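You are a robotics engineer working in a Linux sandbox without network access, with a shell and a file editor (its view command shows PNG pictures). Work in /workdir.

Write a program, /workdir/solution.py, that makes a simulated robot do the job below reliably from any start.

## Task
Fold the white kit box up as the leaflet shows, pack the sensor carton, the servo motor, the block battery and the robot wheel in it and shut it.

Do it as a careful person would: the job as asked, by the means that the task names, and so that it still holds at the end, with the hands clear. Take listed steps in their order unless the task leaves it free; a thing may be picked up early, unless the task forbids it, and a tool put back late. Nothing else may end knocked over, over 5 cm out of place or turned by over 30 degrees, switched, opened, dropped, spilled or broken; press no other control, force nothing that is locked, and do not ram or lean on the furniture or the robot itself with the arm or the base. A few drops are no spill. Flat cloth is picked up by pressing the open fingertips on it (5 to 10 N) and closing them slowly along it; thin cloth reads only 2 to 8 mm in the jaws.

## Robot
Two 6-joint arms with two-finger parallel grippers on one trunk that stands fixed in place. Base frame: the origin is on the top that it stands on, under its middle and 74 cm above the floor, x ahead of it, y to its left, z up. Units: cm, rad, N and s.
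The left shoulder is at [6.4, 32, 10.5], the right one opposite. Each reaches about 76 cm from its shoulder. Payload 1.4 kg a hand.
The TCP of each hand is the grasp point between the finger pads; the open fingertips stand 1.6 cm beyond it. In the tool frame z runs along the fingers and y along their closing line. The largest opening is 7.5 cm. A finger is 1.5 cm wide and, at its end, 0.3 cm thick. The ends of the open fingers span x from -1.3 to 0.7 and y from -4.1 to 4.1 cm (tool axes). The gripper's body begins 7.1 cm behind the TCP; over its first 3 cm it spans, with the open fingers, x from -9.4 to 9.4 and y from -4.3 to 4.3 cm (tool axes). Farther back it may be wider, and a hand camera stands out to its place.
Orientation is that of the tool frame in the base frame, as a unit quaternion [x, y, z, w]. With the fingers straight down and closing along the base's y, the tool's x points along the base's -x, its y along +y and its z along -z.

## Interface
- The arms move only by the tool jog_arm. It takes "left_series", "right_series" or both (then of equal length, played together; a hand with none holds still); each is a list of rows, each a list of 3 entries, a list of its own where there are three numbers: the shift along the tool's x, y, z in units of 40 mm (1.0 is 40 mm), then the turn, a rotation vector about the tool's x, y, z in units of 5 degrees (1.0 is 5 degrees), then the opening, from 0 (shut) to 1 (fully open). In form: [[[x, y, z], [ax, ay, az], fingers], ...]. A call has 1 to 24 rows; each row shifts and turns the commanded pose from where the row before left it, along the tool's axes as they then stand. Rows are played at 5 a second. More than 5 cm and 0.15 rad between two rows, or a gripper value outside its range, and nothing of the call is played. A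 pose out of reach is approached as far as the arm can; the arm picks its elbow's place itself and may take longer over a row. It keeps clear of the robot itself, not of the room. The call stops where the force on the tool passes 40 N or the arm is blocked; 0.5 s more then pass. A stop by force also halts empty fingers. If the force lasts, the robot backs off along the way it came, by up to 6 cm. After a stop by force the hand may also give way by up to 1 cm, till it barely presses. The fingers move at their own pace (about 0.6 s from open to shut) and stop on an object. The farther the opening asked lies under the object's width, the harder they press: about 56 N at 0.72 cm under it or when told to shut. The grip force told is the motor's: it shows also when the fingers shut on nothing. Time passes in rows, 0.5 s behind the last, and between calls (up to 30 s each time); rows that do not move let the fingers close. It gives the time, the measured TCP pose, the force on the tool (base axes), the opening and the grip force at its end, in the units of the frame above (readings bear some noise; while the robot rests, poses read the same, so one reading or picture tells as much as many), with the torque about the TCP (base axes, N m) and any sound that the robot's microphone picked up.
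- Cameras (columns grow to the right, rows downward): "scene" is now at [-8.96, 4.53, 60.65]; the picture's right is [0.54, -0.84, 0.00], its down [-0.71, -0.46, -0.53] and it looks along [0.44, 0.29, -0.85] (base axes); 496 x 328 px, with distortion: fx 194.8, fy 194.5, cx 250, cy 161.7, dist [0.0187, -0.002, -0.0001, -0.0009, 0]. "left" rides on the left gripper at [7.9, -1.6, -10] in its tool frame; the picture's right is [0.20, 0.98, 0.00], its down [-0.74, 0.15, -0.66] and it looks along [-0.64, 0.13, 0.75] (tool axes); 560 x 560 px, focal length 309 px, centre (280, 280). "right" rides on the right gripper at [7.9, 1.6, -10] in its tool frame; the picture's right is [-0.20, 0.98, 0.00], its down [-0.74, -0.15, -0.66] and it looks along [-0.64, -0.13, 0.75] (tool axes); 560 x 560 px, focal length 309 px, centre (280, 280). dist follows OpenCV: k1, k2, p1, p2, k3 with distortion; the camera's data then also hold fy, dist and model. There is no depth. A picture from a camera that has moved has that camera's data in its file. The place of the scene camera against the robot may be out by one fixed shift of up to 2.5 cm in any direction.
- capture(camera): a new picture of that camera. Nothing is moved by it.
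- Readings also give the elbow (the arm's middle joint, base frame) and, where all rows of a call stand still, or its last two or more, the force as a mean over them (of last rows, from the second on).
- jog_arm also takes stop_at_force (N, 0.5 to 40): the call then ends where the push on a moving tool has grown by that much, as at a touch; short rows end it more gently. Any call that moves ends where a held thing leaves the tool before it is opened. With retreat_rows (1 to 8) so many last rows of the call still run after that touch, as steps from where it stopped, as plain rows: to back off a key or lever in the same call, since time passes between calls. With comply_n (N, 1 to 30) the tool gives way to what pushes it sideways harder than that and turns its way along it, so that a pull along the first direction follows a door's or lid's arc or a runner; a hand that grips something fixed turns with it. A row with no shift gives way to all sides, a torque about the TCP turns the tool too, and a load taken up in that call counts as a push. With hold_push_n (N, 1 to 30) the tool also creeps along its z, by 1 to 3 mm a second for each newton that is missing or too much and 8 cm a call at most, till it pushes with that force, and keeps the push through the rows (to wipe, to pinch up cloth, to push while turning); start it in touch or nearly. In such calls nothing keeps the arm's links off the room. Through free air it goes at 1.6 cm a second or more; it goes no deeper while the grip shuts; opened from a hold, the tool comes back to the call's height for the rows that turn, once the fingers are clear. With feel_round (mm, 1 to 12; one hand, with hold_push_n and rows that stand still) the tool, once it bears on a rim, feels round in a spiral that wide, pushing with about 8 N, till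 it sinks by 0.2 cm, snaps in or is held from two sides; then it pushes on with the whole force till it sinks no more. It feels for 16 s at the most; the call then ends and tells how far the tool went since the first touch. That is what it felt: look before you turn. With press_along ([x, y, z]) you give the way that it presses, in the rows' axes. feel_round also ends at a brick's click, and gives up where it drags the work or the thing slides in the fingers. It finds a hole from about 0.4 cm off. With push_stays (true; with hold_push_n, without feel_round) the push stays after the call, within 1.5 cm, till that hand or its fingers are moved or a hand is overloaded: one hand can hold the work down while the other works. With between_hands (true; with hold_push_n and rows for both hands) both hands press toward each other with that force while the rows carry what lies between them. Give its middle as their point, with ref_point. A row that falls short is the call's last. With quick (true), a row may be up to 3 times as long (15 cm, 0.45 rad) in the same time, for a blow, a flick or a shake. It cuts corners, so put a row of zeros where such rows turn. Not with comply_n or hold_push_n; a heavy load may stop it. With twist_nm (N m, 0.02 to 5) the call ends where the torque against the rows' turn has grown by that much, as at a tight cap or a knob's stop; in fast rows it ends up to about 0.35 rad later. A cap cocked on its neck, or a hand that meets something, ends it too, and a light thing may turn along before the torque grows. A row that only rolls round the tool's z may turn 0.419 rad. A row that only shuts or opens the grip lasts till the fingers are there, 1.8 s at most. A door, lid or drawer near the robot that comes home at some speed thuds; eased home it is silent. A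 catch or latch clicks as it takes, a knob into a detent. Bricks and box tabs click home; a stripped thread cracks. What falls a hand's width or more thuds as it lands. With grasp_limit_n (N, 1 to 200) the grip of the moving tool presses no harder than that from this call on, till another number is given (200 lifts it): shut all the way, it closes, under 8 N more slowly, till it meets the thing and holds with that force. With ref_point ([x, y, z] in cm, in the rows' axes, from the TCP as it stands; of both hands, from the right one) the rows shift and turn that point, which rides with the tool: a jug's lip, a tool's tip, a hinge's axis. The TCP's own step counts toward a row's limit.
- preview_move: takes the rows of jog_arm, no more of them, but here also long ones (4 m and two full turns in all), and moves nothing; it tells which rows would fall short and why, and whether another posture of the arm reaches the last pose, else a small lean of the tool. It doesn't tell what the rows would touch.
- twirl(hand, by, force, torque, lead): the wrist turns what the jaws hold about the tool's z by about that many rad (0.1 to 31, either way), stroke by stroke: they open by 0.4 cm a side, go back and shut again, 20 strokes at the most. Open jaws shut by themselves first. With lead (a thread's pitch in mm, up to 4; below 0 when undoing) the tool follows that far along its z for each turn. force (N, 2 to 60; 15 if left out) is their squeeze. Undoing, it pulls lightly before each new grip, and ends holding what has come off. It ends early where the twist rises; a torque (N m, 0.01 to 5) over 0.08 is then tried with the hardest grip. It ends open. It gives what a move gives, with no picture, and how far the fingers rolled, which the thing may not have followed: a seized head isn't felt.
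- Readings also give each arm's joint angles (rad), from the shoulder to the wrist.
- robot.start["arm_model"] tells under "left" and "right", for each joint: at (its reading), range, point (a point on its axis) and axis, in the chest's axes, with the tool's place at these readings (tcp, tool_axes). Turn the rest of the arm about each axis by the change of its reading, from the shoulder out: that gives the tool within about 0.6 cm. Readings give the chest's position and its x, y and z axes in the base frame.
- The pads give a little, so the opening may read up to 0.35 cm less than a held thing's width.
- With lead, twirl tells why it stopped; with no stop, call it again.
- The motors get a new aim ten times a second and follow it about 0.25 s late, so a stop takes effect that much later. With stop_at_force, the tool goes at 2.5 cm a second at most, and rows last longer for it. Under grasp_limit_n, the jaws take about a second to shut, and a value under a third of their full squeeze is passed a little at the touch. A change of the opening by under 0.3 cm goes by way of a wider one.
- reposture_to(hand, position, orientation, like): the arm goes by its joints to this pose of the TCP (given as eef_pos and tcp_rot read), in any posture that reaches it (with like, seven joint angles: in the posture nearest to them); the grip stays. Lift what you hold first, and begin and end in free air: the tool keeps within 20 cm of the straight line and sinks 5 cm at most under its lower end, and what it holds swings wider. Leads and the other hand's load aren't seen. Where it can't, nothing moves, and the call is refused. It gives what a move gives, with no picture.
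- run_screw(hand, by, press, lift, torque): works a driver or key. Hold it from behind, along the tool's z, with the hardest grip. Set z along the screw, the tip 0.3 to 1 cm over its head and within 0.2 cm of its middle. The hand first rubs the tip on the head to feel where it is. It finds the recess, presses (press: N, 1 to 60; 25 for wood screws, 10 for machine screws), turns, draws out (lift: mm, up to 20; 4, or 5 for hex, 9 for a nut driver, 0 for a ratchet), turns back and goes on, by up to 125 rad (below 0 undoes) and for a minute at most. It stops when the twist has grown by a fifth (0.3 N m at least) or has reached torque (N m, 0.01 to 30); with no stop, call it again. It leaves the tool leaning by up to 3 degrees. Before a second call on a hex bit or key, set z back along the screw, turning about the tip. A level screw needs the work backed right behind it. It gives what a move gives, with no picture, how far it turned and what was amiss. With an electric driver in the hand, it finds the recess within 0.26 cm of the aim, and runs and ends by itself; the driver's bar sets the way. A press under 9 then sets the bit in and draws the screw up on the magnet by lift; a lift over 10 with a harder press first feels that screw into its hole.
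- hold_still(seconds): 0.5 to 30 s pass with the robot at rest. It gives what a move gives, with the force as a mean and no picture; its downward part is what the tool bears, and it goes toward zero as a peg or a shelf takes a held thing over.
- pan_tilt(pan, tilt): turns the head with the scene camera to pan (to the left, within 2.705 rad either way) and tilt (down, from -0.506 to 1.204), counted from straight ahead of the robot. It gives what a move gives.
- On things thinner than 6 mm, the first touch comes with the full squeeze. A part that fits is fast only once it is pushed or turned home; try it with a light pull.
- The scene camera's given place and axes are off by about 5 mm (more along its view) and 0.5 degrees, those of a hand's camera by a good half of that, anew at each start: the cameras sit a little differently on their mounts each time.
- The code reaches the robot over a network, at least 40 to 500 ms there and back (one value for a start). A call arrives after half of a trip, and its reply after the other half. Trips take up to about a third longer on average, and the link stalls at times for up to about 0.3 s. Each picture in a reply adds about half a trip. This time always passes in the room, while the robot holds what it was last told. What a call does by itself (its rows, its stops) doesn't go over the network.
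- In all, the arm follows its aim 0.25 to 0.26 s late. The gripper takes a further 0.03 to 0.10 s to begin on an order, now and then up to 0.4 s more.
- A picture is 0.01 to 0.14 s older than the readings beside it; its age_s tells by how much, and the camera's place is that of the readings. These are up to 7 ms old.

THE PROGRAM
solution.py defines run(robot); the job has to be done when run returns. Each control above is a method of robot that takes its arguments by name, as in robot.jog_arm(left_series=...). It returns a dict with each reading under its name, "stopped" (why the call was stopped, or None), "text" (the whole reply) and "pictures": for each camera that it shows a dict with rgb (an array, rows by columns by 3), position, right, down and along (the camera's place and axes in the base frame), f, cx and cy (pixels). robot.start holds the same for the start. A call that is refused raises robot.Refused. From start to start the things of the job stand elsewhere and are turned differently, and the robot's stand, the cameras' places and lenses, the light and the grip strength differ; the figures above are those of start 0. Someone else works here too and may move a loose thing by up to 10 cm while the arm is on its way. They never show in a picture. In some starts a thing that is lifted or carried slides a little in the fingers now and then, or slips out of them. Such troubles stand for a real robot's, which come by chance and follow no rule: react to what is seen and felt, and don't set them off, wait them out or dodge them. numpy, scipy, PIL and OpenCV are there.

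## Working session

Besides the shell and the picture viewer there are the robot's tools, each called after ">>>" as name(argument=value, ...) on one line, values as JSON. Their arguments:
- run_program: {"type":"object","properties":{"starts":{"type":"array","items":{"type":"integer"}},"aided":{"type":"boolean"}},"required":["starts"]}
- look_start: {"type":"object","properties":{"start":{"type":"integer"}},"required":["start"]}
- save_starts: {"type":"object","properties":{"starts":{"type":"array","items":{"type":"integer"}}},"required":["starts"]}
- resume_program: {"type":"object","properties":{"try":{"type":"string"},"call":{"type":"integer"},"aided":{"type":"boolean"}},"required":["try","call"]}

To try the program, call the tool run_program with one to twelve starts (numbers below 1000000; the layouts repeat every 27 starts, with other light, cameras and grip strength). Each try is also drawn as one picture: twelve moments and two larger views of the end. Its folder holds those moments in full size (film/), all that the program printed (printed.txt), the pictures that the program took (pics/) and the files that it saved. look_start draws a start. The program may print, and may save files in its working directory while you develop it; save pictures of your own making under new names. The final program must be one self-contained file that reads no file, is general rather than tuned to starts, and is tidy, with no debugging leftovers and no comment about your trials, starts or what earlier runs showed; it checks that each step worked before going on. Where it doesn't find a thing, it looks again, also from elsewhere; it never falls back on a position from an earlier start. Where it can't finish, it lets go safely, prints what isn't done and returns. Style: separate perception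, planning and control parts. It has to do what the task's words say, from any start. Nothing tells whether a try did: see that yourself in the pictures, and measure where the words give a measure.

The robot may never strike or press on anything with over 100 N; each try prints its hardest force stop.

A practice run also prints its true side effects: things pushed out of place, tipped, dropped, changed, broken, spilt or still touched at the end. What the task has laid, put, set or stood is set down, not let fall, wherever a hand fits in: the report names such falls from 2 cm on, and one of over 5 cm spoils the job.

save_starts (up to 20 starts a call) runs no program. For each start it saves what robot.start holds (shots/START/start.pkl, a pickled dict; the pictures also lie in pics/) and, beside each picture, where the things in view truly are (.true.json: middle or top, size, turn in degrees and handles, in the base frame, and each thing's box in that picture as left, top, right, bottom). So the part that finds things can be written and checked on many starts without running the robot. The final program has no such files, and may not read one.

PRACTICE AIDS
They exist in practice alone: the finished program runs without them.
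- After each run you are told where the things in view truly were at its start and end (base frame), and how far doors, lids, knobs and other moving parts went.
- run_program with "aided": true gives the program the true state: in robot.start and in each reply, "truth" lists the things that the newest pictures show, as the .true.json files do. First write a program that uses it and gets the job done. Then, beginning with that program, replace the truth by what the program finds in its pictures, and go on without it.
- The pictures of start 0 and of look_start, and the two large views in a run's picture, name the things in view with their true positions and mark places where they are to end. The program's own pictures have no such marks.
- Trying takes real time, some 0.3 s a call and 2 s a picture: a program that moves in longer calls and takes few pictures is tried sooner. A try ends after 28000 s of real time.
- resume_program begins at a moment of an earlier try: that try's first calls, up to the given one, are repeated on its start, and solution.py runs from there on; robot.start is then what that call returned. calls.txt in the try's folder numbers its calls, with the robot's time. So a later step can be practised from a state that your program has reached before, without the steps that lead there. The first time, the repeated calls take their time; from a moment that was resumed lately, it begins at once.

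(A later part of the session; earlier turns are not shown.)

```bash
cd /workdir; cat src/a_geometry.py src/c_plan.py
```

```text
"""Folds the kit box, packs the four parts into it and shuts it.

Lengths are in cm, angles of hinges in degrees, other angles in rad. The box frame has u toward the
front wall, v to the left of that and z up, with its origin on the table under the middle of the bottom.
"""
import collections
import copy
import functools
import itertools

import cv2
import numpy as np
from scipy.ndimage import map_coordinates
from scipy.sparse import coo_matrix
from scipy.sparse.csgraph import dijkstra
from scipy.spatial import ConvexHull
from scipy.spatial.transform import Rotation

# ======================================================================================================
# Models: the arms, the hands and the box
# ======================================================================================================

HANDS = ('left', 'right')
SIDE = {'left': 1, 'right': -1}
OTHER = {'left': 'right', 'right': 'left'}
X, Y, Z = np.eye(3)


def unit(v):
    v = np.asarray(v, float)
    return v / (np.linalg.norm(v, axis=-1, keepdims=True) + 1e-12)


def skew(v):
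    return np.array([[0, -v[2], v[1]], [v[2], 0, -v[0]], [-v[1], v[0], 0]])


def turn(axis, angle):
    """Rotation matrices about a unit axis, for one angle or an array of them."""
    k, a = skew(axis), np.asarray(angle, float)[..., None, None]
    return np.eye(3) + np.sin(a) * k + (1 - np.cos(a)) * (k @ k)


def from_rotvec(w):
    return cv2.Rodrigues(np.array(w, float))[0]


def to_rotvec(R):
    return Rotation.from_matrix(R).as_rotvec()


def frame(fingers, closing):
    """The tool's axes for these directions of the fingers and of their closing line."""
    z = unit(fingers)
    y = unit(np.asarray(closing, float) - z * (z @ closing))
    return np.array([skew(y) @ z, y, z]).T


JOINT_MIN = np.array([-2.583, -1.536, 0.035, -1.536, 0.035, -2.059])
JOINT_MAX = np.array([3.019, 2.059, 3.054, 1.536, 3.107, 2.059])
JOINT_STIFFNESS = np.array([80, 80, 80, 10.5, 10.5, 10.5])
JOINT_LAG = np.radians([0.28, 0.55, 0.5, 0.52, 0.52, 0.4])
UPPER_ARM, FOREARM, WRIST = 26.4, np.array([24.5, 0, 6.0]), 7.4
WRIST_TO_TCP = np.array([4.4, 0, 16.63])
FLANGE = turn(Y, np.pi / 2)
FULL_OPENING = 7.5
JAW_STEP = 0.33  # the least change of the opening that the jaws make directly
TIP_Z = 1.6
CAMERA_PLACE = {hand: np.array([7.9, -1.6 * s, -10]) for hand, s in SIDE.items()}
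CAMERA_AXES = {hand: Rotation.from_matrix(np.array([[0.2 * s, 0.98, 0], [-0.74, 0.15 * s, -0.66], [-0.64, 0.13 * s, 0.75]]).T).as_matrix()
               for hand, s in SIDE.items()}


def shoulder(hand):
    return np.array([6.0, 30.0 * SIDE[hand], 10.5])


def arm_chain(hand, q):
    """Points on the six joint axes, these axes, and the TCP's position and axes."""
    s, q = -SIDE[hand], np.moveaxis(np.asarray(q, float), -1, 0)
    base = turn(Z, s * q[0])
    upper = base @ turn(Y, q[1])
    fore = upper @ turn(Y, q[2] - np.pi / 2)
    link = fore @ turn(Y, q[3])
    wrist = link @ turn(Z, -s * (q[4] - np.pi / 2))
    R = wrist @ turn(X, s * q[5]) @ FLANGE
    points = [shoulder(hand) + 0 * base[..., 0], shoulder(hand) + 2 * base[..., 0]]
    points.append(points[-1] + UPPER_ARM * upper[..., 2])
    points.append(points[-1] + fore @ FOREARM)
    points += [points[-1] + WRIST * link[..., 0]] * 2
    axes = [s * base[..., 2], base[..., 1], base[..., 1], base[..., 1], -s * link[..., 2], s * wrist[..., 0]]
    return points, axes, points[-1] + R @ WRIST_TO_TCP, R


def forward(hand, q):
    return arm_chain(hand, q)[2:]


def inverse(hand, p, R):
    """Joint angles for TCP poses, and their margin to the nearest limit (negative: out of reach)."""
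    s = -SIDE[hand]
    w = p - R @ WRIST_TO_TCP - shoulder(hand)
    azimuth = np.arctan2(w[..., 1], w[..., 0])
    M = turn(Z, -azimuth) @ R @ FLANGE.T
    yaw = np.arcsin(np.clip(M[..., 1, 0], -1, 1))
    pitch = (np.arctan2(-M[..., 2, 0], M[..., 0, 0]) + np.pi / 2) % (2 * np.pi) - np.pi / 2
    N = turn(Z, -yaw) @ turn(Y, -pitch) @ M
    out = np.hypot(w[..., 0], w[..., 1]) - 2 - WRIST * np.cos(pitch)
    up = w[..., 2] + WRIST * np.sin(pitch)
    span, fore = np.hypot(out, up), np.linalg.norm(FOREARM)
    bend = np.arccos(np.clip((span ** 2 - UPPER_ARM ** 2 - fore ** 2) / (2 * UPPER_ARM * fore), -1, 1))
    lift = np.arctan2(out, up) - np.arctan2(fore * np.sin(bend), UPPER_ARM + fore * np.cos(bend))
    elbow = bend + np.arctan2(FOREARM[2], FOREARM[0])
    q = np.stack([s * azimuth, lift, elbow, pitch - lift - elbow + np.pi / 2, np.pi / 2 - s * yaw,
                  s * np.arctan2(N[..., 2, 1], N[..., 1, 1])], -1)
    margin = np.minimum(np.minimum(q - JOINT_MIN, JOINT_MAX - q).min(-1), (UPPER_ARM + fore - span) / 8)
    return q, margin


def jacobian(hand, q, at):
    """Motion (rows: shift, turn) of the tool at the place `at` for each joint (columns)."""
    points, axes, _, _ = arm_chain(hand, q)
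    return np.array([np.r_[np.cross(a, at - p), a] for p, a in zip(points, axes)]).T


def within_limits(hand, q):
    """Joint angles inside their ranges that keep the fingertips where these angles have them."""
    low, high = JOINT_MIN + 0.02, JOINT_MAX - 0.02
    if ((q >= low) & (q <= high)).all():
        return q
    p, R = forward(hand, q)
    target = p + R @ fingertip(0, 0)
    for _ in range(6):
        q = np.clip(q, low, high)
        p, R = forward(hand, q)
        J = jacobian(hand, q, target)[:3] * ((q > low) & (q < high))
        q = q + J.T @ np.linalg.solve(J @ J.T + 4 * np.eye(3), target - p - R @ fingertip(0, 0))
    return np.clip(q, low, high)


def fingertip(finger, opening):
    """The end of a finger (+1 or -1; 0 for the point between them) in the tool frame."""
    return np.array([0.1, finger * opening / 2, TIP_Z])


# Cross-sections of a finger from its tip back: z, x of the back edge, and its thickness.
FINGER_SECTIONS = ((1.6, -0.5, 0.22), (-1.45, -3.8, 0.62), (-3.3, -6.3, 1.45), (-4.4, -9.2, 1.9), (-7.1, -9.4, 2.7))
FINGER_FRONT = 0.7


class Panel:
    """A rigid piece of the blank: its outline lying flat, its hinge and the edges that are cut."""

    def __init__(self, parent, pivot, axis, outline, cuts):
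        self.parent, self.outline = parent, np.array(outline, float)
        self.pivot, self.axis = np.array([*pivot, CARD / 2]), np.array([*axis, 0.0])
        ends = np.roll(self.outline, -1, 0)
        normals = unit((ends - self.outline) @ [[0, -1], [1, 0]])
        self.normals = normals * np.sign(((self.outline - self.outline.mean(0)) * normals).sum(1))[:, None]
        self.cuts = [(self.outline[i], ends[i], self.normals[i]) for i in cuts]


CARD = 0.3
HALF_WIDTH, HALF_LENGTH, WALL = 8.15, 6.66, 4.69


def blank_panels():
    def both(half):
        return half + [(u, -v) for u, v in half[::-1]]

    panels = {
        'bottom': Panel(None, (0, 0), (0, 0), both([(6.66, 8.15), (-6.66, 8.15)]), ()),
        'front wall': Panel('bottom', (6.66, 0), (0, -1), both([(11.35, 8.27), (7.2, 8.27), (6.66, 8.15)]), (0, 4)),
        'wall top': Panel('front wall', (11.35, 0), (0, -1), both([(12.03, 7.85), (11.35, 7.88)]), ()),
        'inner wall': Panel('wall top', (12.03, 0), (0, -1), both([(16.4, 7.55), (12.03, 7.85)]), (0, 2)),
        'back wall': Panel('bottom', (-6.66, 0), (0, 1), both([(-6.66, 8.14), (-11.38, 8.14)]), (0, 2)),
        'lid': Panel('back wall', (-11.38, 0), (0, 1), both([(-11.38, 7.72), (-23.63, 7.72)]), ()),
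        'flap': Panel('lid', (-23.63, 0), (0, 1), both([(-23.63, 7.17), (-27.48, 6.08)]), (0, 1, 2)),
    }
    panels['inner wall'].cuts.append((np.array([16.4, -2.75]), np.array([16.4, 2.75]), X[:2]))
    for s in (1, -1):
        m = np.array([1, s])
        panels['side', s] = Panel('bottom', m * (0, 8.15), (s, 0),
                                  m * [(6.33, 8.15), (6.33, 12.84), (-6.33, 12.84), (-6.33, 8.15)], (1,))
        panels['front ear', s] = Panel(('side', s), m * (6.33, 10), (0, -1), m * [
            (6.33, 8.47), (12.24, 8.47), (12.24, 11.62), (10.25, 12.64), (6.33, 12.64)], range(4))
        panels['back ear', s] = Panel(('side', s), m * (-6.33, 10), (0, 1), m * [
            (-6.33, 8.48), (-11.78, 8.48), (-11.78, 11.62), (-9.78, 12.65), (-6.33, 12.65)], range(4))
        panels['wing', s] = Panel('lid', m * (-17, 7.72), (s, 0), m * [
            (-12.1, 7.72), (-12.2, 8.45), (-12.75, 9.25), (-13.6, 10.0), (-14.8, 10.8), (-16.35, 11.55),
            (-21.45, 11.53), (-22.85, 7.72)], range(7))
        panels['inner wall'].cuts.append((m * (16.72, 2.9), m * (16.72, 6.05), X[:2]))
        panels['bottom'].cuts += [(m * (5.76, 2.58), m * (5.76, 6.32), X[:2]), (m * (6.24, 2.58), m * (6.24, 6.32), -X[:2])]
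    return panels


PANELS = blank_panels()
HINGES = [name for name in PANELS if name != 'bottom']
WALLS = ('side', 1), ('side', -1)
FRONT_PARTS = 'front wall', 'wall top', 'inner wall'
FRONT_EARS, BACK_EARS = ((('front ear', 1), ('front ear', -1)), (('back ear', 1), ('back ear', -1)))
LID_EDGES = ('wing', 1), ('wing', -1), 'flap'
LID_PARTS = 'back wall', 'lid', *LID_EDGES

# The parts to pack: their length, width and height, and their place in the box. The wheel is round.
PARTS = {'servo motor': ((5.4, 4.1, 2.0), (-2.8, -3.2)), 'robot wheel': ((4.8, 4.8, 1.8), (-2.5, 3.2)),
         'sensor carton': ((5.4, 3.6, 1.8), (2.0, -3.2)), 'block battery': ((4.6, 2.6, 1.7), (2.3, 3.2))}


@functools.lru_cache(maxsize=4096)
def bent(name, angle):
    panel = PANELS[name]
    R = turn(panel.axis, np.radians(angle))
    return R, panel.pivot - R @ panel.pivot


def placement(name, angles):
    """The rotation and the shift that take a panel from the flat blank to its place in the box frame."""
    if name == 'bottom':
        return np.eye(3), np.zeros(3)
    (R, t), (S, u) = placement(PANELS[name].parent, angles), bent(name, float(angles.get(name, 0)))
    return R @ S, t + R @ u


def fold(angles):
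    return {name: placement(name, angles) for name in PANELS}


# ======================================================================================================
# Planning
# ======================================================================================================

class Stop:
    """One stop of a hand's path: a point of the tool, its place, the tool's axes and the opening.

    With a force, the arm is aimed so far beyond the place that the point presses with that force.
    """

    def __init__(self, place, axes, opening, point=None, force=(0, 0, 0)):
        self.place, self.axes, self.opening = np.array(place, float), axes, opening
        self.point = fingertip(0, 0) if point is None else point
        self.force = np.array(force, float)

    @property
    def tcp(self):
        return self.place - self.axes @ self.point

    def but(self, **changes):
        return Stop(**{**vars(self), **changes})

    def shifted(self, by):
        return self.but(place=self.place + by)

    def backed(self, by):
        return self.but(place=self.place - by * self.axes[:, 2], force=np.zeros(3))

    def seen_from(self, origin, heading):
        return self.but(place=origin + heading @ self.place, axes=heading @ self.axes, force=heading @ self.force)


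def between(a, b, step=1.0, twist=0.1):
    """Stops along the straight way from a to b, without a."""
    start, w = a.tcp + a.axes @ b.point, to_rotvec(b.axes @ a.axes.T)
    n = int(np.ceil(max(np.linalg.norm(b.place - start) / step, np.linalg.norm(w) / twist,
                        abs(b.opening - a.opening) / 2.5, np.linalg.norm(b.force - a.force) / 5, 1)))
    return [Stop(start + t * (b.place - start), from_rotvec(t * w) @ a.axes, a.opening + t * (b.opening - a.opening),
                 b.point, a.force + t * (b.force - a.force)) for t in np.arange(1, n + 1) / n]


def through(stops, step=1.0, twist=0.1):
    return [stop for a, b in zip(stops, stops[1:]) for stop in between(a, b, step, twist)]


# Balls that fill a finger (from its inner face), the hand and its camera: x, y, z, radius.
FINGER_BALLS = np.array([(0.1, 0.1, 1.1, 0.5), (0, 0.2, -0.7, 0.6), (-1.8, 0.2, -0.8, 0.6),
                         (-0.2, 0.5, -2.8, 0.9), (-2.4, 0.5, -2.8, 0.9), (-4.6, 0.5, -3.1, 0.9)] +
                        [(x, 1.3, -5.7, 1.5) for x in (-8.1, -5.6, -3.1, -0.6)])
HAND_BALLS = np.array([(x, y, -8.4, 2.0) for x in (-7.5, -4.4, -1.2) for y in (-2.8, 2.8)] +
                      [(-4.4, 0, -11.6, 3.8), (-4.4, 0, -16.6, 3.8), (0.5, 0, -12, 2), (4.2, 0.8, -12, 1.8), (8.3, 1.6, -10.7, 2.4)])
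TIP_BALLS, BLADE_BALLS = 6, 12
MAST_RADIUS = 4.2


def arm_balls(hand, q, opening):
    """Centres and radii of balls that fill an arm; the fingertips come first."""
    points, axes, p, R = arm_chain(hand, q)
    fingers = np.repeat(FINGER_BALLS, 2, 0)
    balls = np.vstack([fingers, HAND_BALLS * [1, -SIDE[hand], 1, 1]])
    local = np.broadcast_to(balls[:, :3], (*np.shape(opening), len(balls), 3)).copy()
    local[..., :len(fingers), 1] = (fingers[:, 1] + np.asarray(opening)[..., None] / 2) * np.resize([1, -1], len(fingers))
    links = [points[4] + 7.2 * SIDE[hand] * axes[4], (points[3] + points[4]) / 2]
    links += [points[3] + t * (points[2] - points[3]) for t in np.linspace(0, 1, 6)]
    links += [points[2] + t * (points[1] - points[2]) for t in np.linspace(0.2, 1, 5)]
    centres = np.concatenate([p[..., None, :] + local @ np.swapaxes(R, -1, -2), np.stack(links, -2)], -2)
    return centres, np.r_[balls[:, 3], 3.8, 4.4, 4.4, [3.8] * 10]


class Solid:
    """A convex body, given by its faces."""

    def __init__(self, corners):
        self.faces = np.unique(ConvexHull(corners).equations.round(4), axis=0)

    def distance(self, points):
        return functools.reduce(np.maximum, (points @ face[:3] + face[3] for face in self.faces))


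def raised_panels(states, names=tuple(PANELS)):
    """The panels that stand off the table in any of these states of the box, each with its placement."""
    found = {}
    for angles in states:
        for name in names:
            R, t = placement(name, angles)
            corners = PANELS[name].outline @ R[:, :2].T + t
            if corners[:, 2].max() > 0.35:
                found[name, corners.round(1).tobytes()] = PANELS[name], R, t, corners.min(0), corners.max(0)
    return list(found.values())


def card_clearance(centres, radii, panels, enough=3.0):
    """The least room between these panels and each set of balls in the box frame."""
    points, sizes = centres.reshape(-1, 3), np.broadcast_to(radii, centres.shape[:-1]).ravel()
    gaps = np.full(len(points), enough)
    low = np.flatnonzero(points[:, 2] - sizes < max([high[2] for *_, high in panels], default=0) + enough)
    points, sizes = points[low], sizes[low]
    for panel, R, t, lowest, highest in panels:
        near = np.flatnonzero(np.maximum(lowest - points, points - highest).max(1) < sizes + enough)
        local = (points[near] - t) @ R
        beside = (local[:, :2] @ panel.normals.T - (panel.outline * panel.normals).sum(1)).max(1, initial=0)
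        gaps[low[near]] = np.minimum(gaps[low[near]], np.hypot(beside, local[:, 2] - CARD / 2) - CARD / 2 - sizes[near])
    return gaps.reshape(centres.shape[:-1]).min(-1, initial=enough)


def body_clearance(hand, centres, radii):
    """Room toward the mast, the arm's own upper arm and its foot."""
    own = len(radii) - 11
    hand_balls, upper_arm = (centres[..., :own, :], radii[:own]), (centres[..., -4:, :], np.array([4, 4.5, 5.5, 7]))
    foot = np.hypot(np.linalg.norm(centres[..., :own, :2] - shoulder(hand)[:2], axis=-1), np.maximum(centres[..., :own, 2] - 8, 0))
    return np.min([(np.linalg.norm(centres[..., :2], axis=-1) - MAST_RADIUS - radii).min(-1),
                   mutual_clearance(hand_balls, upper_arm), (foot - radii[:own] - 6).min(-1)], 0)


def mutual_clearance(a, b):
    squares = (a[0] ** 2).sum(-1)[..., :, None] + (b[0] ** 2).sum(-1)[..., None, :] - 2 * a[0] @ np.swapaxes(b[0], -1, -2)
    return (np.sqrt(np.maximum(squares, 0)) - a[1][:, None] - b[1]).min((-1, -2))


class Room:
    """What the arms have to keep clear of."""

    def __init__(self, estimate):
        self.estimate, self.solids, self.walls, self.table_edges = estimate, {}, [], []

    def table_margin(self, points):
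        return np.min([points[..., :2] @ edge[:2] + edge[2] for edge in self.table_edges] + [0 * points[..., 0] + 50], 0)

    def card_room(self, points):
        """Room for card at these points toward the things that stand about, and toward the robot's feet."""
        things = [points[..., :2] @ wall[:2] + wall[2] for wall in self.walls] + [solid.distance(points) for solid in self.solids.values()]
        feet = [np.linalg.norm(points[..., :2] - foot[:2], axis=-1) - 5 for foot in (0 * X, shoulder('left'), shoulder('right'))]
        return np.min(things + [0 * points[..., 0] + 50], 0), np.min(feet, 0)

    def fixed_clearance(self, centres, radii):
        """Room toward the table, the walls and the things that stand about."""
        gaps = [centres[..., 2] - CARD] + [centres[..., :2] @ wall[:2] + wall[2] for wall in self.walls]
        return (np.min(gaps + [solid.distance(centres) for solid in self.solids.values()], 0) - radii).min(-1)

    def box_clearance(self, centres, radii, panels):
        return card_clearance((centres - self.estimate.origin) @ self.estimate.heading, radii, panels)

    def clearance(self, hand, q, opening, other, panels):
        balls = arm_balls(hand, q, opening)
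        return np.min([self.fixed_clearance(*balls), body_clearance(hand, *balls) + 1, self.box_clearance(*balls, panels),
                       mutual_clearance(balls, other) - 0.5], 0)

    def route(self, hand, start, goal, opening, other, margin=2.0):
        """Joint angles by way of which an arm gets from start to goal through free air, or None."""
        rng, scale = np.random.default_rng(0), np.array([30, 30, 25, 20, 17, 10])
        clearance = functools.partial(self.clearance, hand, opening=opening, other=other, panels=raised_panels([self.estimate.angles]))
        ends = clearance(np.array([start, goal]))

        def free(a, b):
            q = np.linspace(a, b, int(np.linalg.norm((b - a) * scale) / 1.5) + 2)
            needed = np.minimum(margin, np.min([gap - 0.3 + 0.1 * np.linalg.norm((q - end) * scale, axis=1)
                                                for gap, end in zip(ends, (start, goal))], 0))
            return (clearance(q) >= needed).all()

        if free(start, goal):
            return [goal]
        for count, spread in ((120, 0.3), (400, 0.6)):
            q = start + rng.uniform(-0.1, 1.1, (count, 1)) * (goal - start) + rng.normal(0, spread, (count, 6)) - [0, 0.15, 0.15, 0, 0, 0]
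            lifted = [inverse(hand, p + way * d, R)[0] for p, R in (forward(hand, start), forward(hand, goal))
                      for way in (Z, -R[:, 2]) for d in (3, 7)]
            q = np.clip(np.vstack([lifted, q]), JOINT_MIN + 0.06, JOINT_MAX - 0.06)
            q = np.vstack([start, goal, q[clearance(q) > margin]])
            lengths = np.linalg.norm((q[:, None] - q) * scale, axis=-1) + 3
            checked = set()
            for _ in range(250):
                cost, before = dijkstra(lengths ** 1.1, indices=0, return_predecessors=True)
                if np.isinf(cost[1]):
                    break
                path = [1]
                while path[-1]:
                    path.append(before[path[-1]])
                for a, b in zip(path, path[1:]):
                    if (a, b) not in checked and not free(q[a], q[b]):
                        lengths[a, b] = lengths[b, a] = 0
                        break
                    checked.add((a, b))
                else:
                    return [q[i] for i in path[-2::-1]]
        return None
```

```bash
cd /workdir; cat src/c_zplanner.py src/d_control.py dev/harness.py exp/f1.py
```

```text
class Planner:
    """Chooses the hand and the way to do a fold, and where the other hand holds the box down meanwhile."""

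    ENOUGH, LEAST, MOST_LAG = 1.5, 0.3, 12.0

    def __init__(self, estimate, room):
        self.estimate, self.room, self.rng = estimate, room, np.random.default_rng(0)

    def reach(self, hand, tcp, axes, force):
        """For tool poses in the box frame: the joints' true angles, their aims under the load, and their margin."""
        heading = self.estimate.heading
        tcp, axes = self.estimate.origin + tcp @ heading.T, heading @ axes
        (q, margin), read = inverse(hand, tcp, axes), self.estimate.joints_for(hand, tcp, axes)
        points, joint_axes, _, _ = arm_chain(hand, q)
        torques = np.stack([(np.cross(a, tcp - c) * (force @ heading.T)).sum(-1) for c, a in zip(points, joint_axes)], -1)
        give = torques / 100 / JOINT_STIFFNESS
        slack = np.min([read - JOINT_MIN, JOINT_MAX - read, read + give - JOINT_MIN, JOINT_MAX - read - give], (0, -1))
        lag = np.linalg.norm(forward(hand, q + give)[0] - tcp, axis=-1)
        return np.stack([q, read + give]), np.min([10 * margin + 0.5, 10 * slack, self.MOST_LAG - lag], 0)

    def space(self, hand, q, opening, panels, skip):
        """The room that the arm has at these angles and aims, and the balls that it then fills."""
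        centres, radii = arm_balls(hand, q, opening)
        return np.min([self.room.fixed_clearance(centres[0, :, BLADE_BALLS:], radii[BLADE_BALLS:]),
                       body_clearance(hand, centres, radii).min(0),
                       self.room.box_clearance(centres[0, :, skip:], radii[skip:], panels)], 0), centres, radii

    def ways(self, task):
        """The ways in which a hand can follow one of a task's paths, best first: worth, hand, option, balls."""
        paths = task.paths
        if not paths:
            return []
        stops, ends = [stop for *_, path in paths for stop in path], np.cumsum([len(path) for *_, path in paths])
        tcp, axes, opening, force = (np.array([getattr(stop, key) for stop in stops]) for key in ('tcp', 'axes', 'opening', 'force'))
        panels, found = raised_panels([task.still]), []
        for hand in task.hands:
            q, margin = self.reach(hand, tcp, axes, force)
            for (cost, option, _), a, b in zip(paths, np.r_[0, ends], ends):
                if margin[a:b].min() > self.LEAST:
                    gaps, centres, radii = self.space(hand, q[:, a:b], opening[a:b], panels, task.touching)
                    safety = min(margin[a:b].min(), gaps.min() + task.slack, self.ENOUGH)
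                    if safety > self.LEAST:
                        found.append((safety - cost, hand, option, (np.vstack(centres[:, ::2]), radii)))
        return sorted(found, key=lambda way: -way[0])

    def holds(self, hand, task):
        """All ways for a hand to hold the box down for a task, best first: worth, places, axes, points and balls."""
        places, axes, points, cost = (np.concatenate(parts) for parts in zip(*map(hold_options, task.hold_on)))
        tcp, on_wall = places - np.einsum('nij,nj->ni', axes, points), places[0, 2] > 1
        q, margin = self.reach(hand, tcp, axes, -task.hold_force * Z)
        margin = np.minimum(margin, self.reach(hand, tcp + (1.5 if on_wall else 6) * Z, axes, 0 * Z)[1])
        ok = np.flatnonzero((margin > self.LEAST) & (self.room.table_margin(self.estimate.origin + places @ self.estimate.heading.T) > 2.5))
        gaps, centres, radii = self.space(hand, q[:, ok], 0.0, raised_panels(task.states, LID_PARTS if on_wall else PANELS), 0)
        safety = np.min([margin[ok], gaps, centres[0, :, TIP_BALLS:BLADE_BALLS, 2].min(1) - 0.7], 0)
        worth = np.minimum(safety, self.ENOUGH) - cost[ok] - 0.03 * np.linalg.norm(places[ok] - task.near, axis=1)
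        order = [i for i in np.argsort(-worth) if safety[i] > self.LEAST]
        balls = np.concatenate(centres[:, order, BLADE_BALLS:-4], 1), np.tile(radii[BLADE_BALLS:-4], 2)
        return worth[order], places[ok][order], axes[ok][order], points[ok][order], balls

    def with_holder(self, ways, task):
        """The best of these ways together with a place for the other hand."""
        best, holds = (-np.inf, None), {}
        for worth, hand, option, (centres, radii) in ways:
            if OTHER[hand] not in holds:
                holds[OTHER[hand]] = self.holds(OTHER[hand], task)
            value, places, axes, points, (held, sizes) = holds[OTHER[hand]]
            swept = centres[:, BLADE_BALLS:-4].reshape(-1, 3), np.tile(radii[BLADE_BALLS:-4], len(centres))
            hopeful = np.flatnonzero(worth + value > best[0] + 0.05)
            thick, heavy = swept[1] > 3, sizes > 3
            coarse = mutual_clearance((held[hopeful][:, heavy], sizes[heavy]), (swept[0][thick][::3], swept[1][thick][::3]))
            for chunk in np.array_split(hopeful[coarse > 1.3], max(1, (coarse > 1.3).sum() // 30)):
                if not len(chunk) or worth + value[chunk[0]] < best[0] + 0.05:
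                    break
                gap = mutual_clearance((held[chunk], sizes), swept) - 1.3
                total = np.where(gap > 0, worth + value[chunk] + np.minimum(gap / 1.5 - self.ENOUGH, 0), -np.inf)
                i = chunk[total.argmax()]
                if total.max() > best[0]:
                    best = total.max(), (hand, option, Stop(places[i], axes[i], 0.0, points[i], -task.hold_force * Z))
        return best

    def choose(self, task):
        """The worth of the best way to do a task, and that way: hand, option and the other hand's hold."""
        if any(self.room.table_margin(self.estimate.origin + self.estimate.heading @ point) < 1.5 for point in task.backed):
            return -np.inf, None
        ways = self.ways(task)
        if task.hold_on:
            return self.with_holder(ways, task)
        return (ways[0][0], (*ways[0][1:3], None)) if ways else (-np.inf, None)

    def grips(self, hand, part, others):
        """The ways in which a hand can take a part up from among others, each with a cost."""
        found, solids, panels = [], [Solid(other.corners()) for other in others], raised_panels([self.estimate.angles])
        for option in itertools.product(range(0, 360, 30 if part.round else 90), (0, -15, 15, -30, 30)):
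            grip = part.grip(*option).seen_from(part.place, part.axes)
            q = self.estimate.joints_for(hand, grip.tcp + np.outer((0, 3, Pack.HEIGHT), Z), np.array([grip.axes] * 3))
            centres, radii = arm_balls(hand, q, grip.opening)
            reach = 10 * min(inverse(hand, grip.tcp + Pack.HEIGHT * Z, grip.axes)[1], np.minimum(q - JOINT_MIN, JOINT_MAX - q).min())
            room = min(self.room.fixed_clearance(centres[:, BLADE_BALLS:], radii[BLADE_BALLS:]).min(), body_clearance(hand, centres, radii).min(),
                       self.room.box_clearance(centres, radii, panels).min())
            gap = min([(solid.distance(centres) - radii).min() for solid in solids] + [1])
            if min(reach, room) > self.LEAST:
                found.append((abs(option[1]) / 40 + max(1 - reach, 0) + 1.5 * max(0.5 - gap, 0), option))
        return found

    def outlooks(self, hand, focus, distances, other, count=3000):
        """Random free postures in which a hand's camera has this point in view above the fingers."""
        rng = np.random.default_rng(self.rng.integers(1 << 30))
        R = turn(Z, rng.uniform(0, 2 * np.pi, count)) @ turn(Y, rng.uniform(0, 1, count) + np.pi) @ turn(Z, rng.uniform(0, 2 * np.pi, count))
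        ray = unit(np.c_[rng.uniform(-0.45, 0.45, count), rng.uniform(-0.55, -0.3, count), np.ones(count)]) @ CAMERA_AXES[hand].T
        p = focus - np.einsum('nij,nj->ni', R, CAMERA_PLACE[hand] + rng.uniform(*distances, (count, 1)) * ray)
        q = self.estimate.joints_for(hand, p, R)
        steep = np.einsum('nj,nj->n', R[:, 2], ray) < -0.65
        ok = np.flatnonzero((inverse(hand, p, R)[1] > 0.05) & (np.minimum(q - JOINT_MIN, JOINT_MAX - q).min(1) > 0.1) & steep)
        ok = ok[self.room.clearance(hand, q[ok], 4.0, other, raised_panels([self.estimate.angles])) > 2.5]
        return q[ok], p[ok], R[ok]

    def viewpoint(self, hand, hinges, now, other):
        """A posture, not far from the present one, from which the box and these hinges show well."""
        placed, estimate = fold(self.estimate.angles), self.estimate
        focus = np.mean([PANELS[name].outline.mean(0) @ placed[name][0][:, :2].T + placed[name][1] for name in hinges] or [-3 * X], 0)
        q, p, R = self.outlooks(hand, estimate.origin + estimate.heading @ (0.75 * focus), (22, 30), other)
        effort = np.linalg.norm((q - now) * [1.5, 1.5, 1.2, 1, 1, 0.5], axis=1)
        costs = {}
        for i in np.argsort(effort)[:120:4]:
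            view = View.planned(hand, p[i], R[i])
            hide_own_hand(view, p[i], R[i], 0.0)
            view.hide_balls(*other)
            doubt, points = estimate.doubt_after(view, hand, q[i], hinges)
            costs[i] = doubt + 300 / (points + 1) + effort[i] / 4
        return q[min(costs, key=costs.get)] if costs else None

    def worth_at(self, pose, tasks):
        """How well each of these tasks goes with the box at this pose, up to the first that does not go."""
        estimate = copy.copy(self.estimate)
        estimate.x = np.r_[estimate.x[:36], pose]
        planner, worths = copy.copy(self), []
        planner.estimate, planner.room = estimate, copy.copy(self.room)
        planner.room.estimate = estimate
        for task in tasks:
            worth = planner.choose(task)[0] - self.ENOUGH * bool(task.hold_on)
            if worth < task.least_worth:
                break
            worths.append(worth)
        return worths


class Moves:
    """The poses on the table to which the box can be slid from where it is, and the ways there."""

    AXES = np.arange(12, 39, 2), np.arange(-34, 35, 2), np.radians(np.arange(0, 360, 10))
    SWEET_SPOT = np.array([26, 0])

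    def __init__(self, estimate, room):
        self.room, self.now, self.poses = room, estimate.x[36:].copy(), np.stack(np.meshgrid(*self.AXES, indexing='ij'), -1).reshape(-1, 3)
        placed = fold(estimate.angles)
        rim = np.vstack([np.linspace(panel.outline, np.roll(panel.outline, 1, 0), 4)[1:].reshape(-1, 2) @ placed[name][0][:, :2].T + placed[name][1]
                         for name, panel in PANELS.items()])
        rim = rim[np.unique((rim / [2, 2, 6]).round(), axis=0, return_index=True)[1]]
        things, feet = (gaps.min(-1) for gaps in room.card_room(self.placed(rim)))
        self.footing = room.table_margin(self.placed(PANELS['bottom'].outline @ np.eye(2, 3))).min(-1)
        self.free = (things > 2) & (feet > 0.5) & (self.footing > 1)
        toll = 1 + 15 * np.maximum(2 - things, 0) + 2 * np.maximum(1.5 - feet, 0) + 2 * np.maximum(-1 - self.footing, 0)
        toll += np.maximum(np.hypot(self.poses[:, 0] - 24, self.poses[:, 1] / 2.2) - 9, 0) / 2
        index = np.arange(len(self.poses)).reshape([len(axis) for axis in self.AXES])
        links = []
        for step in itertools.product((-1, 0, 1), repeat=3):
            a, b = index.ravel(), np.roll(index, step, (0, 1, 2)).ravel()
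            length = self.apart(self.poses[a], self.poses[b])
            links.append(np.c_[length * (toll[a] + toll[b]) / 2, a, b][length < 5])
        cost, a, b = np.vstack(links).T
        self.cost, self.before = dijkstra(coo_matrix((cost, (a.astype(int), b.astype(int)))), return_predecessors=True,
                                          indices=self.apart(self.poses, self.now).argmin())

    @staticmethod
    def apart(a, b):
        return np.hypot(np.linalg.norm((a - b)[..., :2], axis=-1), 24 * np.sin((a - b)[..., 2] / 2))

    def placed(self, points):
        return points @ np.swapaxes(turn(Z, self.poses[:, 2]), 1, 2) + (self.poses * [1, 1, 0])[:, None]

    def promising(self, tasks):
        """Well spread poses, those first that bring the work between the arms at the least effort."""
        work = self.placed(np.mean([task.near for task in tasks], 0)[None])[:, 0, :2]
        facing = turn(Z, self.poses[:, 2]) @ np.mean([task.facing for task in tasks], 0)
        cost = np.linalg.norm((work - self.SWEET_SPOT) / [4, 8], axis=1) - 2 * facing[:, 0] + self.cost / 60
        backed = [point for task in tasks for point in task.backed]
        cost[~self.free | (self.room.table_margin(self.placed(np.array([0 * X] + backed))).min(1) < 2.5)] = np.inf
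        while np.isfinite(cost.min()):
            best = cost.argmin()
            yield best
            distance = self.apart(self.poses, self.poses[best])
            cost += np.where(distance < 3, np.inf, 1.5 * np.exp(-(distance / 7) ** 2))

    def way_to(self, goal):
        """The poses on the way to a goal, in the box's present frame."""
        nodes = [goal]
        while self.before[nodes[-1]] >= 0:
            nodes.append(self.before[nodes[-1]])
        way = np.vstack([self.now, self.poses[nodes[-2::-1] or [goal]]]) - self.now
        way[:, 2] = np.unwrap(way[:, 2])
        way[1:-1] = (way[:-2] + way[1:-1] + way[2:]) / 3
        return way[1:] @ turn(Z, self.now[2])


# ======================================================================================================
# Control
# ======================================================================================================

class Blocked(Exception):
    pass


class Arms:
    """Drives both arms to true poses, making up for the give and the friction of their joints."""

    def __init__(self, robot, estimate):
        self.robot, self.estimate, self.reading, self.clicks = robot, estimate, robot.start, 0
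        self.aim = {hand: self.joints(hand) for hand in HANDS}
        self.goal = dict(self.aim)
        self.lead = {hand: np.zeros(6) for hand in HANDS}
        self.opening = {hand: min(self.width(hand), FULL_OPENING) for hand in HANDS}

    def read_pose(self, hand):
        return np.array(self.reading[hand + '_eef_pos']), Rotation.from_quat(self.reading[hand + '_tcp_rot']).as_matrix()

    def joints(self, hand):
        return inverse(hand, *self.read_pose(hand))[0]

    def width(self, hand):
        return float(self.reading[hand + '_gripper_width'])

    def pose(self, hand):
        return self.estimate.true_pose(hand, self.joints(hand))

    def push(self, hand, at):
        """The force that the hand exerts at a place, give or take the joints' friction."""
        J = jacobian(hand, self.joints(hand), at)[:3] / 100
        weights = 1 / (JOINT_LAG * JOINT_STIFFNESS)
        torques = (self.aim[hand] - self.joints(hand)) * JOINT_STIFFNESS
        return np.linalg.lstsq(J.T * weights[:, None], torques * weights, rcond=None)[0]

    def lag_and_give(self, hand, stop):
        """How far the hand is short of a stop, and how far the stop's force deflects it."""
        (p, R), J = self.pose(hand), jacobian(hand, self.joints(hand), stop.place)[:3]
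        return stop.place - p - R @ stop.point, J @ (J.T @ stop.force / 100 / JOINT_STIFFNESS)
< truncated lines 248-269 >
..., hand, tolerance=0.12):
        """Works off what the joints' friction has left between the hand and its last stop."""
        for _ in range(3):
            error = self.goal[hand] - self.joints(hand)
            each = jacobian(hand, self.goal[hand], forward(hand, self.goal[hand])[0])[:3] * error
            if np.linalg.norm(each.sum(1)) < tolerance:
                return
            pulling = self.aim[hand] - self.joints(hand)
            lead = np.where(pulling * error > 0, np.clip(pulling, -1.5 * JOINT_LAG, 1.5 * JOINT_LAG), 0)
            lead = np.sign(error) * np.maximum(abs(lead), JOINT_LAG)
            self.lead[hand] = np.where(np.linalg.norm(each, axis=0) > tolerance / 3, lead, self.aim[hand] - self.goal[hand])
            self.play({hand: [(self.goal[hand] + self.lead[hand], self.opening[hand])]})

    def rows_for(self, hand, aims):
        poses = [forward(hand, q) for q in [self.aim[hand]] + [q for q, _ in aims]]
        return [[((b - a) @ R / 4).tolist(), (to_rotvec(R.T @ S) / np.radians(5)).tolist(), float(np.clip(opening / FULL_OPENING, 0, 1))]
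                for (a, R), (b, S), (_, opening) in zip(poses, poses[1:], aims)]

    def play(self, aims, grip_limit=None):
        count = max(map(len, aims.values()))
        last, fine = dict(self.aim), {hand: [] for hand in aims}
        for i in range(count):
            step = {hand: path[min(i, len(path) - 1)] for hand, path in aims.items()}
            step = {hand: (within_limits(hand, q), opening) for hand, (q, opening) in step.items()}
            n = max(rows_needed(hand, last[hand], q) for hand, (q, _) in step.items())
            for hand, (q, opening) in step.items():
                fine[hand] += [(last[hand] + (q - last[hand]) * (k + 1) / n, opening) for k in range(n)]
                last[hand] = q
        for i in range(0, max(map(len, fine.values())), 24):
            part = {hand: path[i:i + 24] for hand, path in fine.items()}
            options = {hand + '_series': self.rows_for(hand, path) for hand, path in part.items()}
            if grip_limit is not None:
                options['grasp_limit_n'] = grip_limit
            self.reading = self.robot.jog_arm(**options)
            self.clicks += str(self.reading.get('heard')).count('click')
            for hand, path in part.items():
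                self.aim[hand], self.opening[hand] = path[-1]
            short = [hand for hand in part if any(key.startswith(hand) and 'out of reach' in key for key in self.reading)]
            for hand in HANDS if self.reading['stopped'] else short:
                self.aim[hand] = self.goal[hand] = self.joints(hand)
            if self.reading['stopped'] or short:
                raise Blocked(self.reading['stopped'] or f'the {short[0]} hand does not reach there')

    def wait(self, seconds):
        self.reading = self.robot.hold_still(seconds=seconds)
        self.clicks += str(self.reading.get('heard')).count('click')


def rows_needed(hand, a, b):
    for n in itertools.count(1):
        p, R = forward(hand, np.linspace(a, b, n + 1))
        cosines = (np.einsum('nij,nij->n', R[1:], R[:-1]) - 1) / 2
        if np.linalg.norm(np.diff(p, axis=0), axis=1).max() < 4.5 and cosines.min() > np.cos(0.145):
            return n


# ---------------------------------------------------------------- development harness
import pickle, time
np.set_printoptions(precision=2, suppress=True, linewidth=170)
RESUME = None
SHORT = {'bottom': 'b', 'front wall': 'FW', 'wall top': 'WT', 'inner wall': 'IW', 'back wall': 'BW', 'lid': 'LID', 'flap': 'FL'}
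TRUE = {'front wall': 'front wall', 'wall top': 'wall top', 'inner wall': 'inner wall', 'back wall': 'back wall', 'lid': 'lid', 'flap': 'lid flap'}
for s_, n_ in ((1, 'right'), (-1, 'left')):
    for k_, t_, a_ in (('side', 'side', 'S'), ('front ear', 'front ear', 'fe'), ('back ear', 'back ear', 'be'), ('wing', 'lid wing', 'W')):
        TRUE[k_, s_] = n_ + ' ' + t_; SHORT[k_, s_] = a_ + '+-'[s_ < 0]

class Rec:
    def __init__(self, robot):
        self.r = robot; self.start = robot.start; self.Refused = robot.Refused; self.log = [('start', {}, dict(robot.start))]; self.states = {}
    def __getattr__(self, n):
        def f(**k):
            out = getattr(self.r, n)(**k); self.log.append((n, k, dict(out)))
            for key in out:
                if 'out of reach' in key or 'heard' in key: print('  !', key, out[key])
            return out
        return f

class Dev(Job):
    CHEAT = True; CONTACTS = 0; VIEW = (20, 25, (0, 0, 3), 44); SHOW = ()
    def __init__(self, robot, sim=None):
        Job.__init__(self, robot); self.sim = sim; self.E = self.estimate; self.mem = {}; self.ims = []; self.shown = {}; self.seen = {}; self.choice = None
        if RESUME:
            st = pickle.loads(bytes.fromhex(RESUME)); vars(self.E).update(st['E']); vars(self.arms).update(st['arms']); self.mem = st['mem']
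            self.holding = {h: Stop(**v) for h, v in st.get('holding', {}).items()}
        if 'solids' in self.mem: pass
        elif not sim or hasattr(sim, 'truth'):
            self.mem['solids'] = {}
            for n, t in (sim.truth if sim else self.things()).items():
                if n in ('kit tray', 'kit box leaflet'):
                    a, b = t['size'][:2]; R = turn(Z, np.radians(t['yaw'])); c = np.array([*t['centre'][:2], 0])
                    self.mem['solids'][n] = [c + R @ [i * a / 2, j * b / 2 * (1 if z == 0 or n == 'kit tray' else .1), z] for i in (1, -1) for j in (1, -1) for z in (0, 2.4 if n == 'kit tray' else 26.5)]
        self.room.solids = {n: Solid(c) for n, c in self.mem.get('solids', {}).items()}
        self.room.walls = np.array([[0, -1, 45.]]); self.room.table_edges = np.array([[-1, 0, 47.]])
        if RESUME: pass
        elif sim: self.look('left')
        else:
            b = self.things()['white kit box']; self.E.place_box([*b['centre'][:2], np.radians(b['yaw'] - 90)], .5, .02)
    def mark(self, name):
        if self.sim: return
        self.robot.states[name] = (len(self.robot.log) - 1, pickle.dumps(dict(E={k: v for k, v in vars(self.E).items() if k != 'last_fit'}, mem=self.mem,
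            holding={h: vars(s) for h, s in self.holding.items()}, arms={k: v for k, v in vars(self.arms).items() if k not in ('robot', 'estimate', 'reading')})))
    def things(self): return {t['name'].replace('white kit box ', ''): t for t in self.robot.log[-1][2].get('truth', [])}
    def true_angles(self):
        if self.sim: A = self.sim.angles(); return {k: A[v] for k, v in TRUE.items()}
        T = self.things(); self.seen.update({k: T[v]['now'] for k, v in TRUE.items() if v in T}); return self.seen
    def look(self, hand):
        if self.sim:
            o, B = self.sim.true_box(); self.E.place_box([*o[:2], np.arctan2(B[1, 0], B[0, 0])], .1, .01); self.E.angles.update(self.true_angles())
            self.E.angle_spread = {k: 0.7 for k in HINGES}; return True
        before = {k: v for k, v in vars(self.E).items() if k != 'last_fit'}; before = pickle.dumps(before)
        ok = Job.look(self, hand); f = self.E.last_fit; T = self.true_angles()
        self.robot.states.setdefault('looks', []).append((len(self.robot.log) - 1, hand, before, dict(T)))
        off = ' '.join('%s%.0f~%.0f(%.0f)' % (SHORT[k], self.angles[k], self.E.angle_spread[k], a) for k, a in T.items() if abs(a - self.angles[k]) > 2.5)
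        if off or not ok: print('  look', hand[0], ok, f and (int(f['matched'].sum()), len(f['matched'])), off)
        if self.CHEAT: self.E.angles.update(T)
        return ok
    STEP = 0
    def follow(self, hand, stops, grip_limit=None):
        if not self.STEP or len(stops) < 14 or grip_limit: return Job.follow(self, hand, stops, grip_limit)
        for i in range(0, len(stops), self.STEP): Job.follow(self, hand, stops[i:i + self.STEP]); self.note('step', hand)
    def tip(self, hand, finger=0):
        p, R = self.arms.pose(hand); return (p + R @ fingertip(finger, self.arms.width(hand)) - self.E.origin) @ self.E.heading
    def note(self, tag, hand=None):
        if tag.startswith('steer') and int(tag.split()[1].split('/')[0])%4: return
        out = '%-7s t%.0f ' % (tag, self.arms.reading['time'])
        if tag == 'ready' and self.choice:
            out += '[%.1f %s %s] ' % (self.choice[0], self.choice[1][0], ' '.join(str(np.round(o, 1)[:2] if isinstance(o, np.ndarray) else SHORT.get(o, o)) for o in self.choice[2]))
            for h, s in self.holding.items(): out += 'hold %s lean %.0f ' % (s.place[:2], np.degrees(np.arccos(-s.axes[2, 2])))
        elif hand:
            t = self.tip(hand); out += '%s F%s w%.2f ' % (t.round(1), (self.arms.push(hand, self.E.origin + self.E.heading @ t) @ self.E.heading).round(0), self.arms.width(hand))
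        if tag in ('touch', 'lifted'): out += '%s %s g%.0f ' % (self.tip(hand, 1).round(1), self.tip(hand, -1).round(1), self.arms.reading[hand + '_gripper_force'])
        A = dict(self.true_angles()); out += ' '.join('%s%.0f' % (SHORT[k] + '=', a) for k, a in A.items() if abs(a - self.shown.get(k, 0)) > 1.4)
        self.shown.update({k: a for k, a in A.items() if abs(a - self.shown.get(k, 0)) > 1.4})
        if self.sim:
            o, B = self.sim.true_box(); m = (o - self.E.origin) @ self.E.heading; a = np.degrees(to_rotvec(B @ self.E.heading.T))
            if np.abs(m).max() > .15 or np.abs(a).max() > 1: out += ' box %s %s' % (m.round(1), a.round(0))
            if self.sim.hits: out += ' HITS %s' % self.sim.hits; self.sim.hits = {}
            if self.CONTACTS: out += ' | ' + ', '.join('%s/%s %.0f' % (a, b, f) for (a, b), f in self.sim.contacts().items() if f > self.CONTACTS and 'table' not in a + b and 'bottom' not in a + b).replace('right', 'r').replace('left', 'l').replace('finger', 'f')
            if tag in self.SHOW: self.ims.append(self.sim.render(*self.VIEW, label=tag))
        elif 'white kit box' in self.things():
            b = self.things()['white kit box']; b = (b['centre'], b['yaw'], b['tilt'])
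            if b != self.shown.get('box'): out += ' box %s %s t%s' % b; self.shown['box'] = b
        print(out)
    def calibrate(self, hand, count=6):
        rng = np.random.default_rng(1); q = rng.uniform([-1.4, -.6, .9, -.3, .6, -1.9], [1.5, 1., 2.5, 1.45, 2.5, 1.9], (120000, 6)); p, R = forward(hand, q)
        eye = p + R @ CAMERA_PLACE[hand]; t = np.einsum('nij,ni->nj', R @ CAMERA_AXES[hand], self.E.origin - eye)
        ok = (p[:, 2] > 6) & (p[:, 2] < 14) & (R[:, 2, 2] < -.6) & (p[:, 0] > 8) & (p[:, 0] < 38) & (t[:, 2] > 5) & (abs(t[:, 0] / t[:, 2]) < .3) & (abs(t[:, 1] / t[:, 2] + .4) < .2) & (np.linalg.norm(t, axis=1) < 32)
        q, eye = q[ok][:400], eye[ok][:400]; ok = self.room.clearance(hand, q, 7.5, self.balls(OTHER[hand]), []) > 2.9; q, eye = q[ok][:150], eye[ok][:150]; H = [self.E.observation(hand, a, b) for a, b in zip(q, eye)]; P = self.E.covariance; N = np.diag(self.E.PICTURE_SPREAD ** 2) * 2
        T = np.vstack([self.E.observation(hand, a, forward(hand, a)[0])[:3] for a in q]); T = T.T @ T; chosen = []
        for _ in range(count):
            after = [P - P @ h.T @ np.linalg.solve(h @ P @ h.T + N, h @ P) for h in H]; i = int(np.argmin([(T * a).sum() for a in after])); P = after[i]; chosen.append(q[i])
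        greys = []
        for a in sorted(chosen, key=lambda a: a[5]):
            self.go_to(hand, a, 7.5); self.look(hand); greys.append(self.view.rgb.mean(2).astype(np.float32))
        v = View(self.robot.log[-1][2]['pictures'][hand]); e = camera_seat_error(np.percentile(greys, 70, axis=0).astype(np.float32), v, *self.arms.read_pose(hand)); print('seat', e)
        if e is not None: self.E.camera_seat[hand] = e

def run(robot):
    rec = Rec(robot)
    try: main(Dev(rec))
    finally:
        pickle.dump(rec.log, open('log.pkl', 'wb')); pickle.dump(rec.states, open('states.pkl', 'wb'))

def why(d, task, top=3):
    out = []; P = d.planner; panels = raised_panels([task.still])
    for cost, option, stops in task.paths:
        tcp, axes, opening, force = (np.array([getattr(s, k) for s in stops]) for k in ('tcp', 'axes', 'opening', 'force'))
        for hand in HANDS:
            q, m = P.reach(hand, tcp, axes, force); c, r = arm_balls(hand, q, opening); k = BLADE_BALLS
            g = [m, d.room.fixed_clearance(c[0, :, k:], r[k:]), body_clearance(hand, c, r).min(0), d.room.box_clearance(c[0, :, task.touching:], r[task.touching:], panels)]
            out.append((round(min(x.min() for x in g), 1), hand, option, [(round(float(x.min()), 1), int(x.argmin())) for x in g], len(stops), q[0, m.argmin()]))
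    for o in sorted(out, key=lambda o: -o[0])[:top]: print(*o)

def _truth_part(d, name):
    for _, _, r in d.robot.log[::-1]:
        for t in r.get('truth', []):
            if t['name'] == name: return Part(name, [*t['centre'][:2], 0.4 if t['centre'][2] - t['size'][2] / 2 > .2 else 0], np.radians(t['yaw'] + (0 if t['size'][0] >= t['size'][1] else 90)))
def _see_part(d, hand, part):
    if d.sim: return part
    d.robot.capture(camera=hand); return _truth_part(d, part.name)
Dev.see_part = _see_part
SIM=dict(box=(25.6,-11.7,101),angles={'right side':88,'left side':88,'right front ear':90,'left front ear':90,'right back ear':88,'left back ear':88,'front wall':90,'wall top':90,'inner wall':90,'right lid wing':100,'left lid wing':100,'lid flap':100,'back wall':0},catch=True)
def main(d):
    import sys; sys.stdout=sys.stdout if d.sim else open('out.txt','w',1)
    import os; start=int(os.getcwd().split('start')[-1]) if not d.sim else 0
    if not d.sim:
        d.parts={n:_truth_part(d,n) for n in PARTS}; d.room.table_edges=np.array([[-1,0,47. if start%27==6 else 41.]])
    elif 9 in ARG: ARG.remove(9); d.parts={n:Part(n,[*p,0.4],np.radians(y)) for n,p,y in (('sensor carton',(29.9,18.9),-109),('servo motor',(21.8,22.3),-118),('block battery',(25.2,30.4),-107),('robot wheel',(33.1,27.1),-113))}
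    def scan(pans):
        for pan in [] if d.sim else pans:
            r=d.robot.pan_tilt(pan=pan,tilt=1.05)
            if 'scene' not in r.get('pictures',{}): d.robot.capture(camera='scene')
    scan((2.2,1.1,0,-1.1,-2.2))
    for h in HANDS: d.park(h)
    scan((-.7,.7,0))
    if not d.sim:
        for h in HANDS: d.calibrate(h,5); d.park(h)
    d.mark('cal')
    S=list(STAGES)

    if d.sim: S=[S[i] for i in ARG if i<9]
    try:
        for i in range(len(S)): d.fold_stage(S[i:]); d.mark('stage%d'%i); scan((0,))
        for n in [] if d.sim else list(d.parts):
            for _ in range(4):
                if n in d.parts: print('== pack',n); d.attempt(d.pack,n)
        d.mark('packed'); scan((0,))
        if not d.sim or 6 in ARG: d.fold_stage([(('lid',),(LidShut,))]); d.mark('shut')
        for h in HANDS: d.park(h)
        d.arms.wait(20); scan((0,)); d.note('end'); d.survey('left')
    except Exception as e:
        import traceback; print('STOP',repr(e)[:150],[(f.name,f.lineno) for f in traceback.extract_tb(e.__traceback__)][-4:]); d.mark('fail')
```

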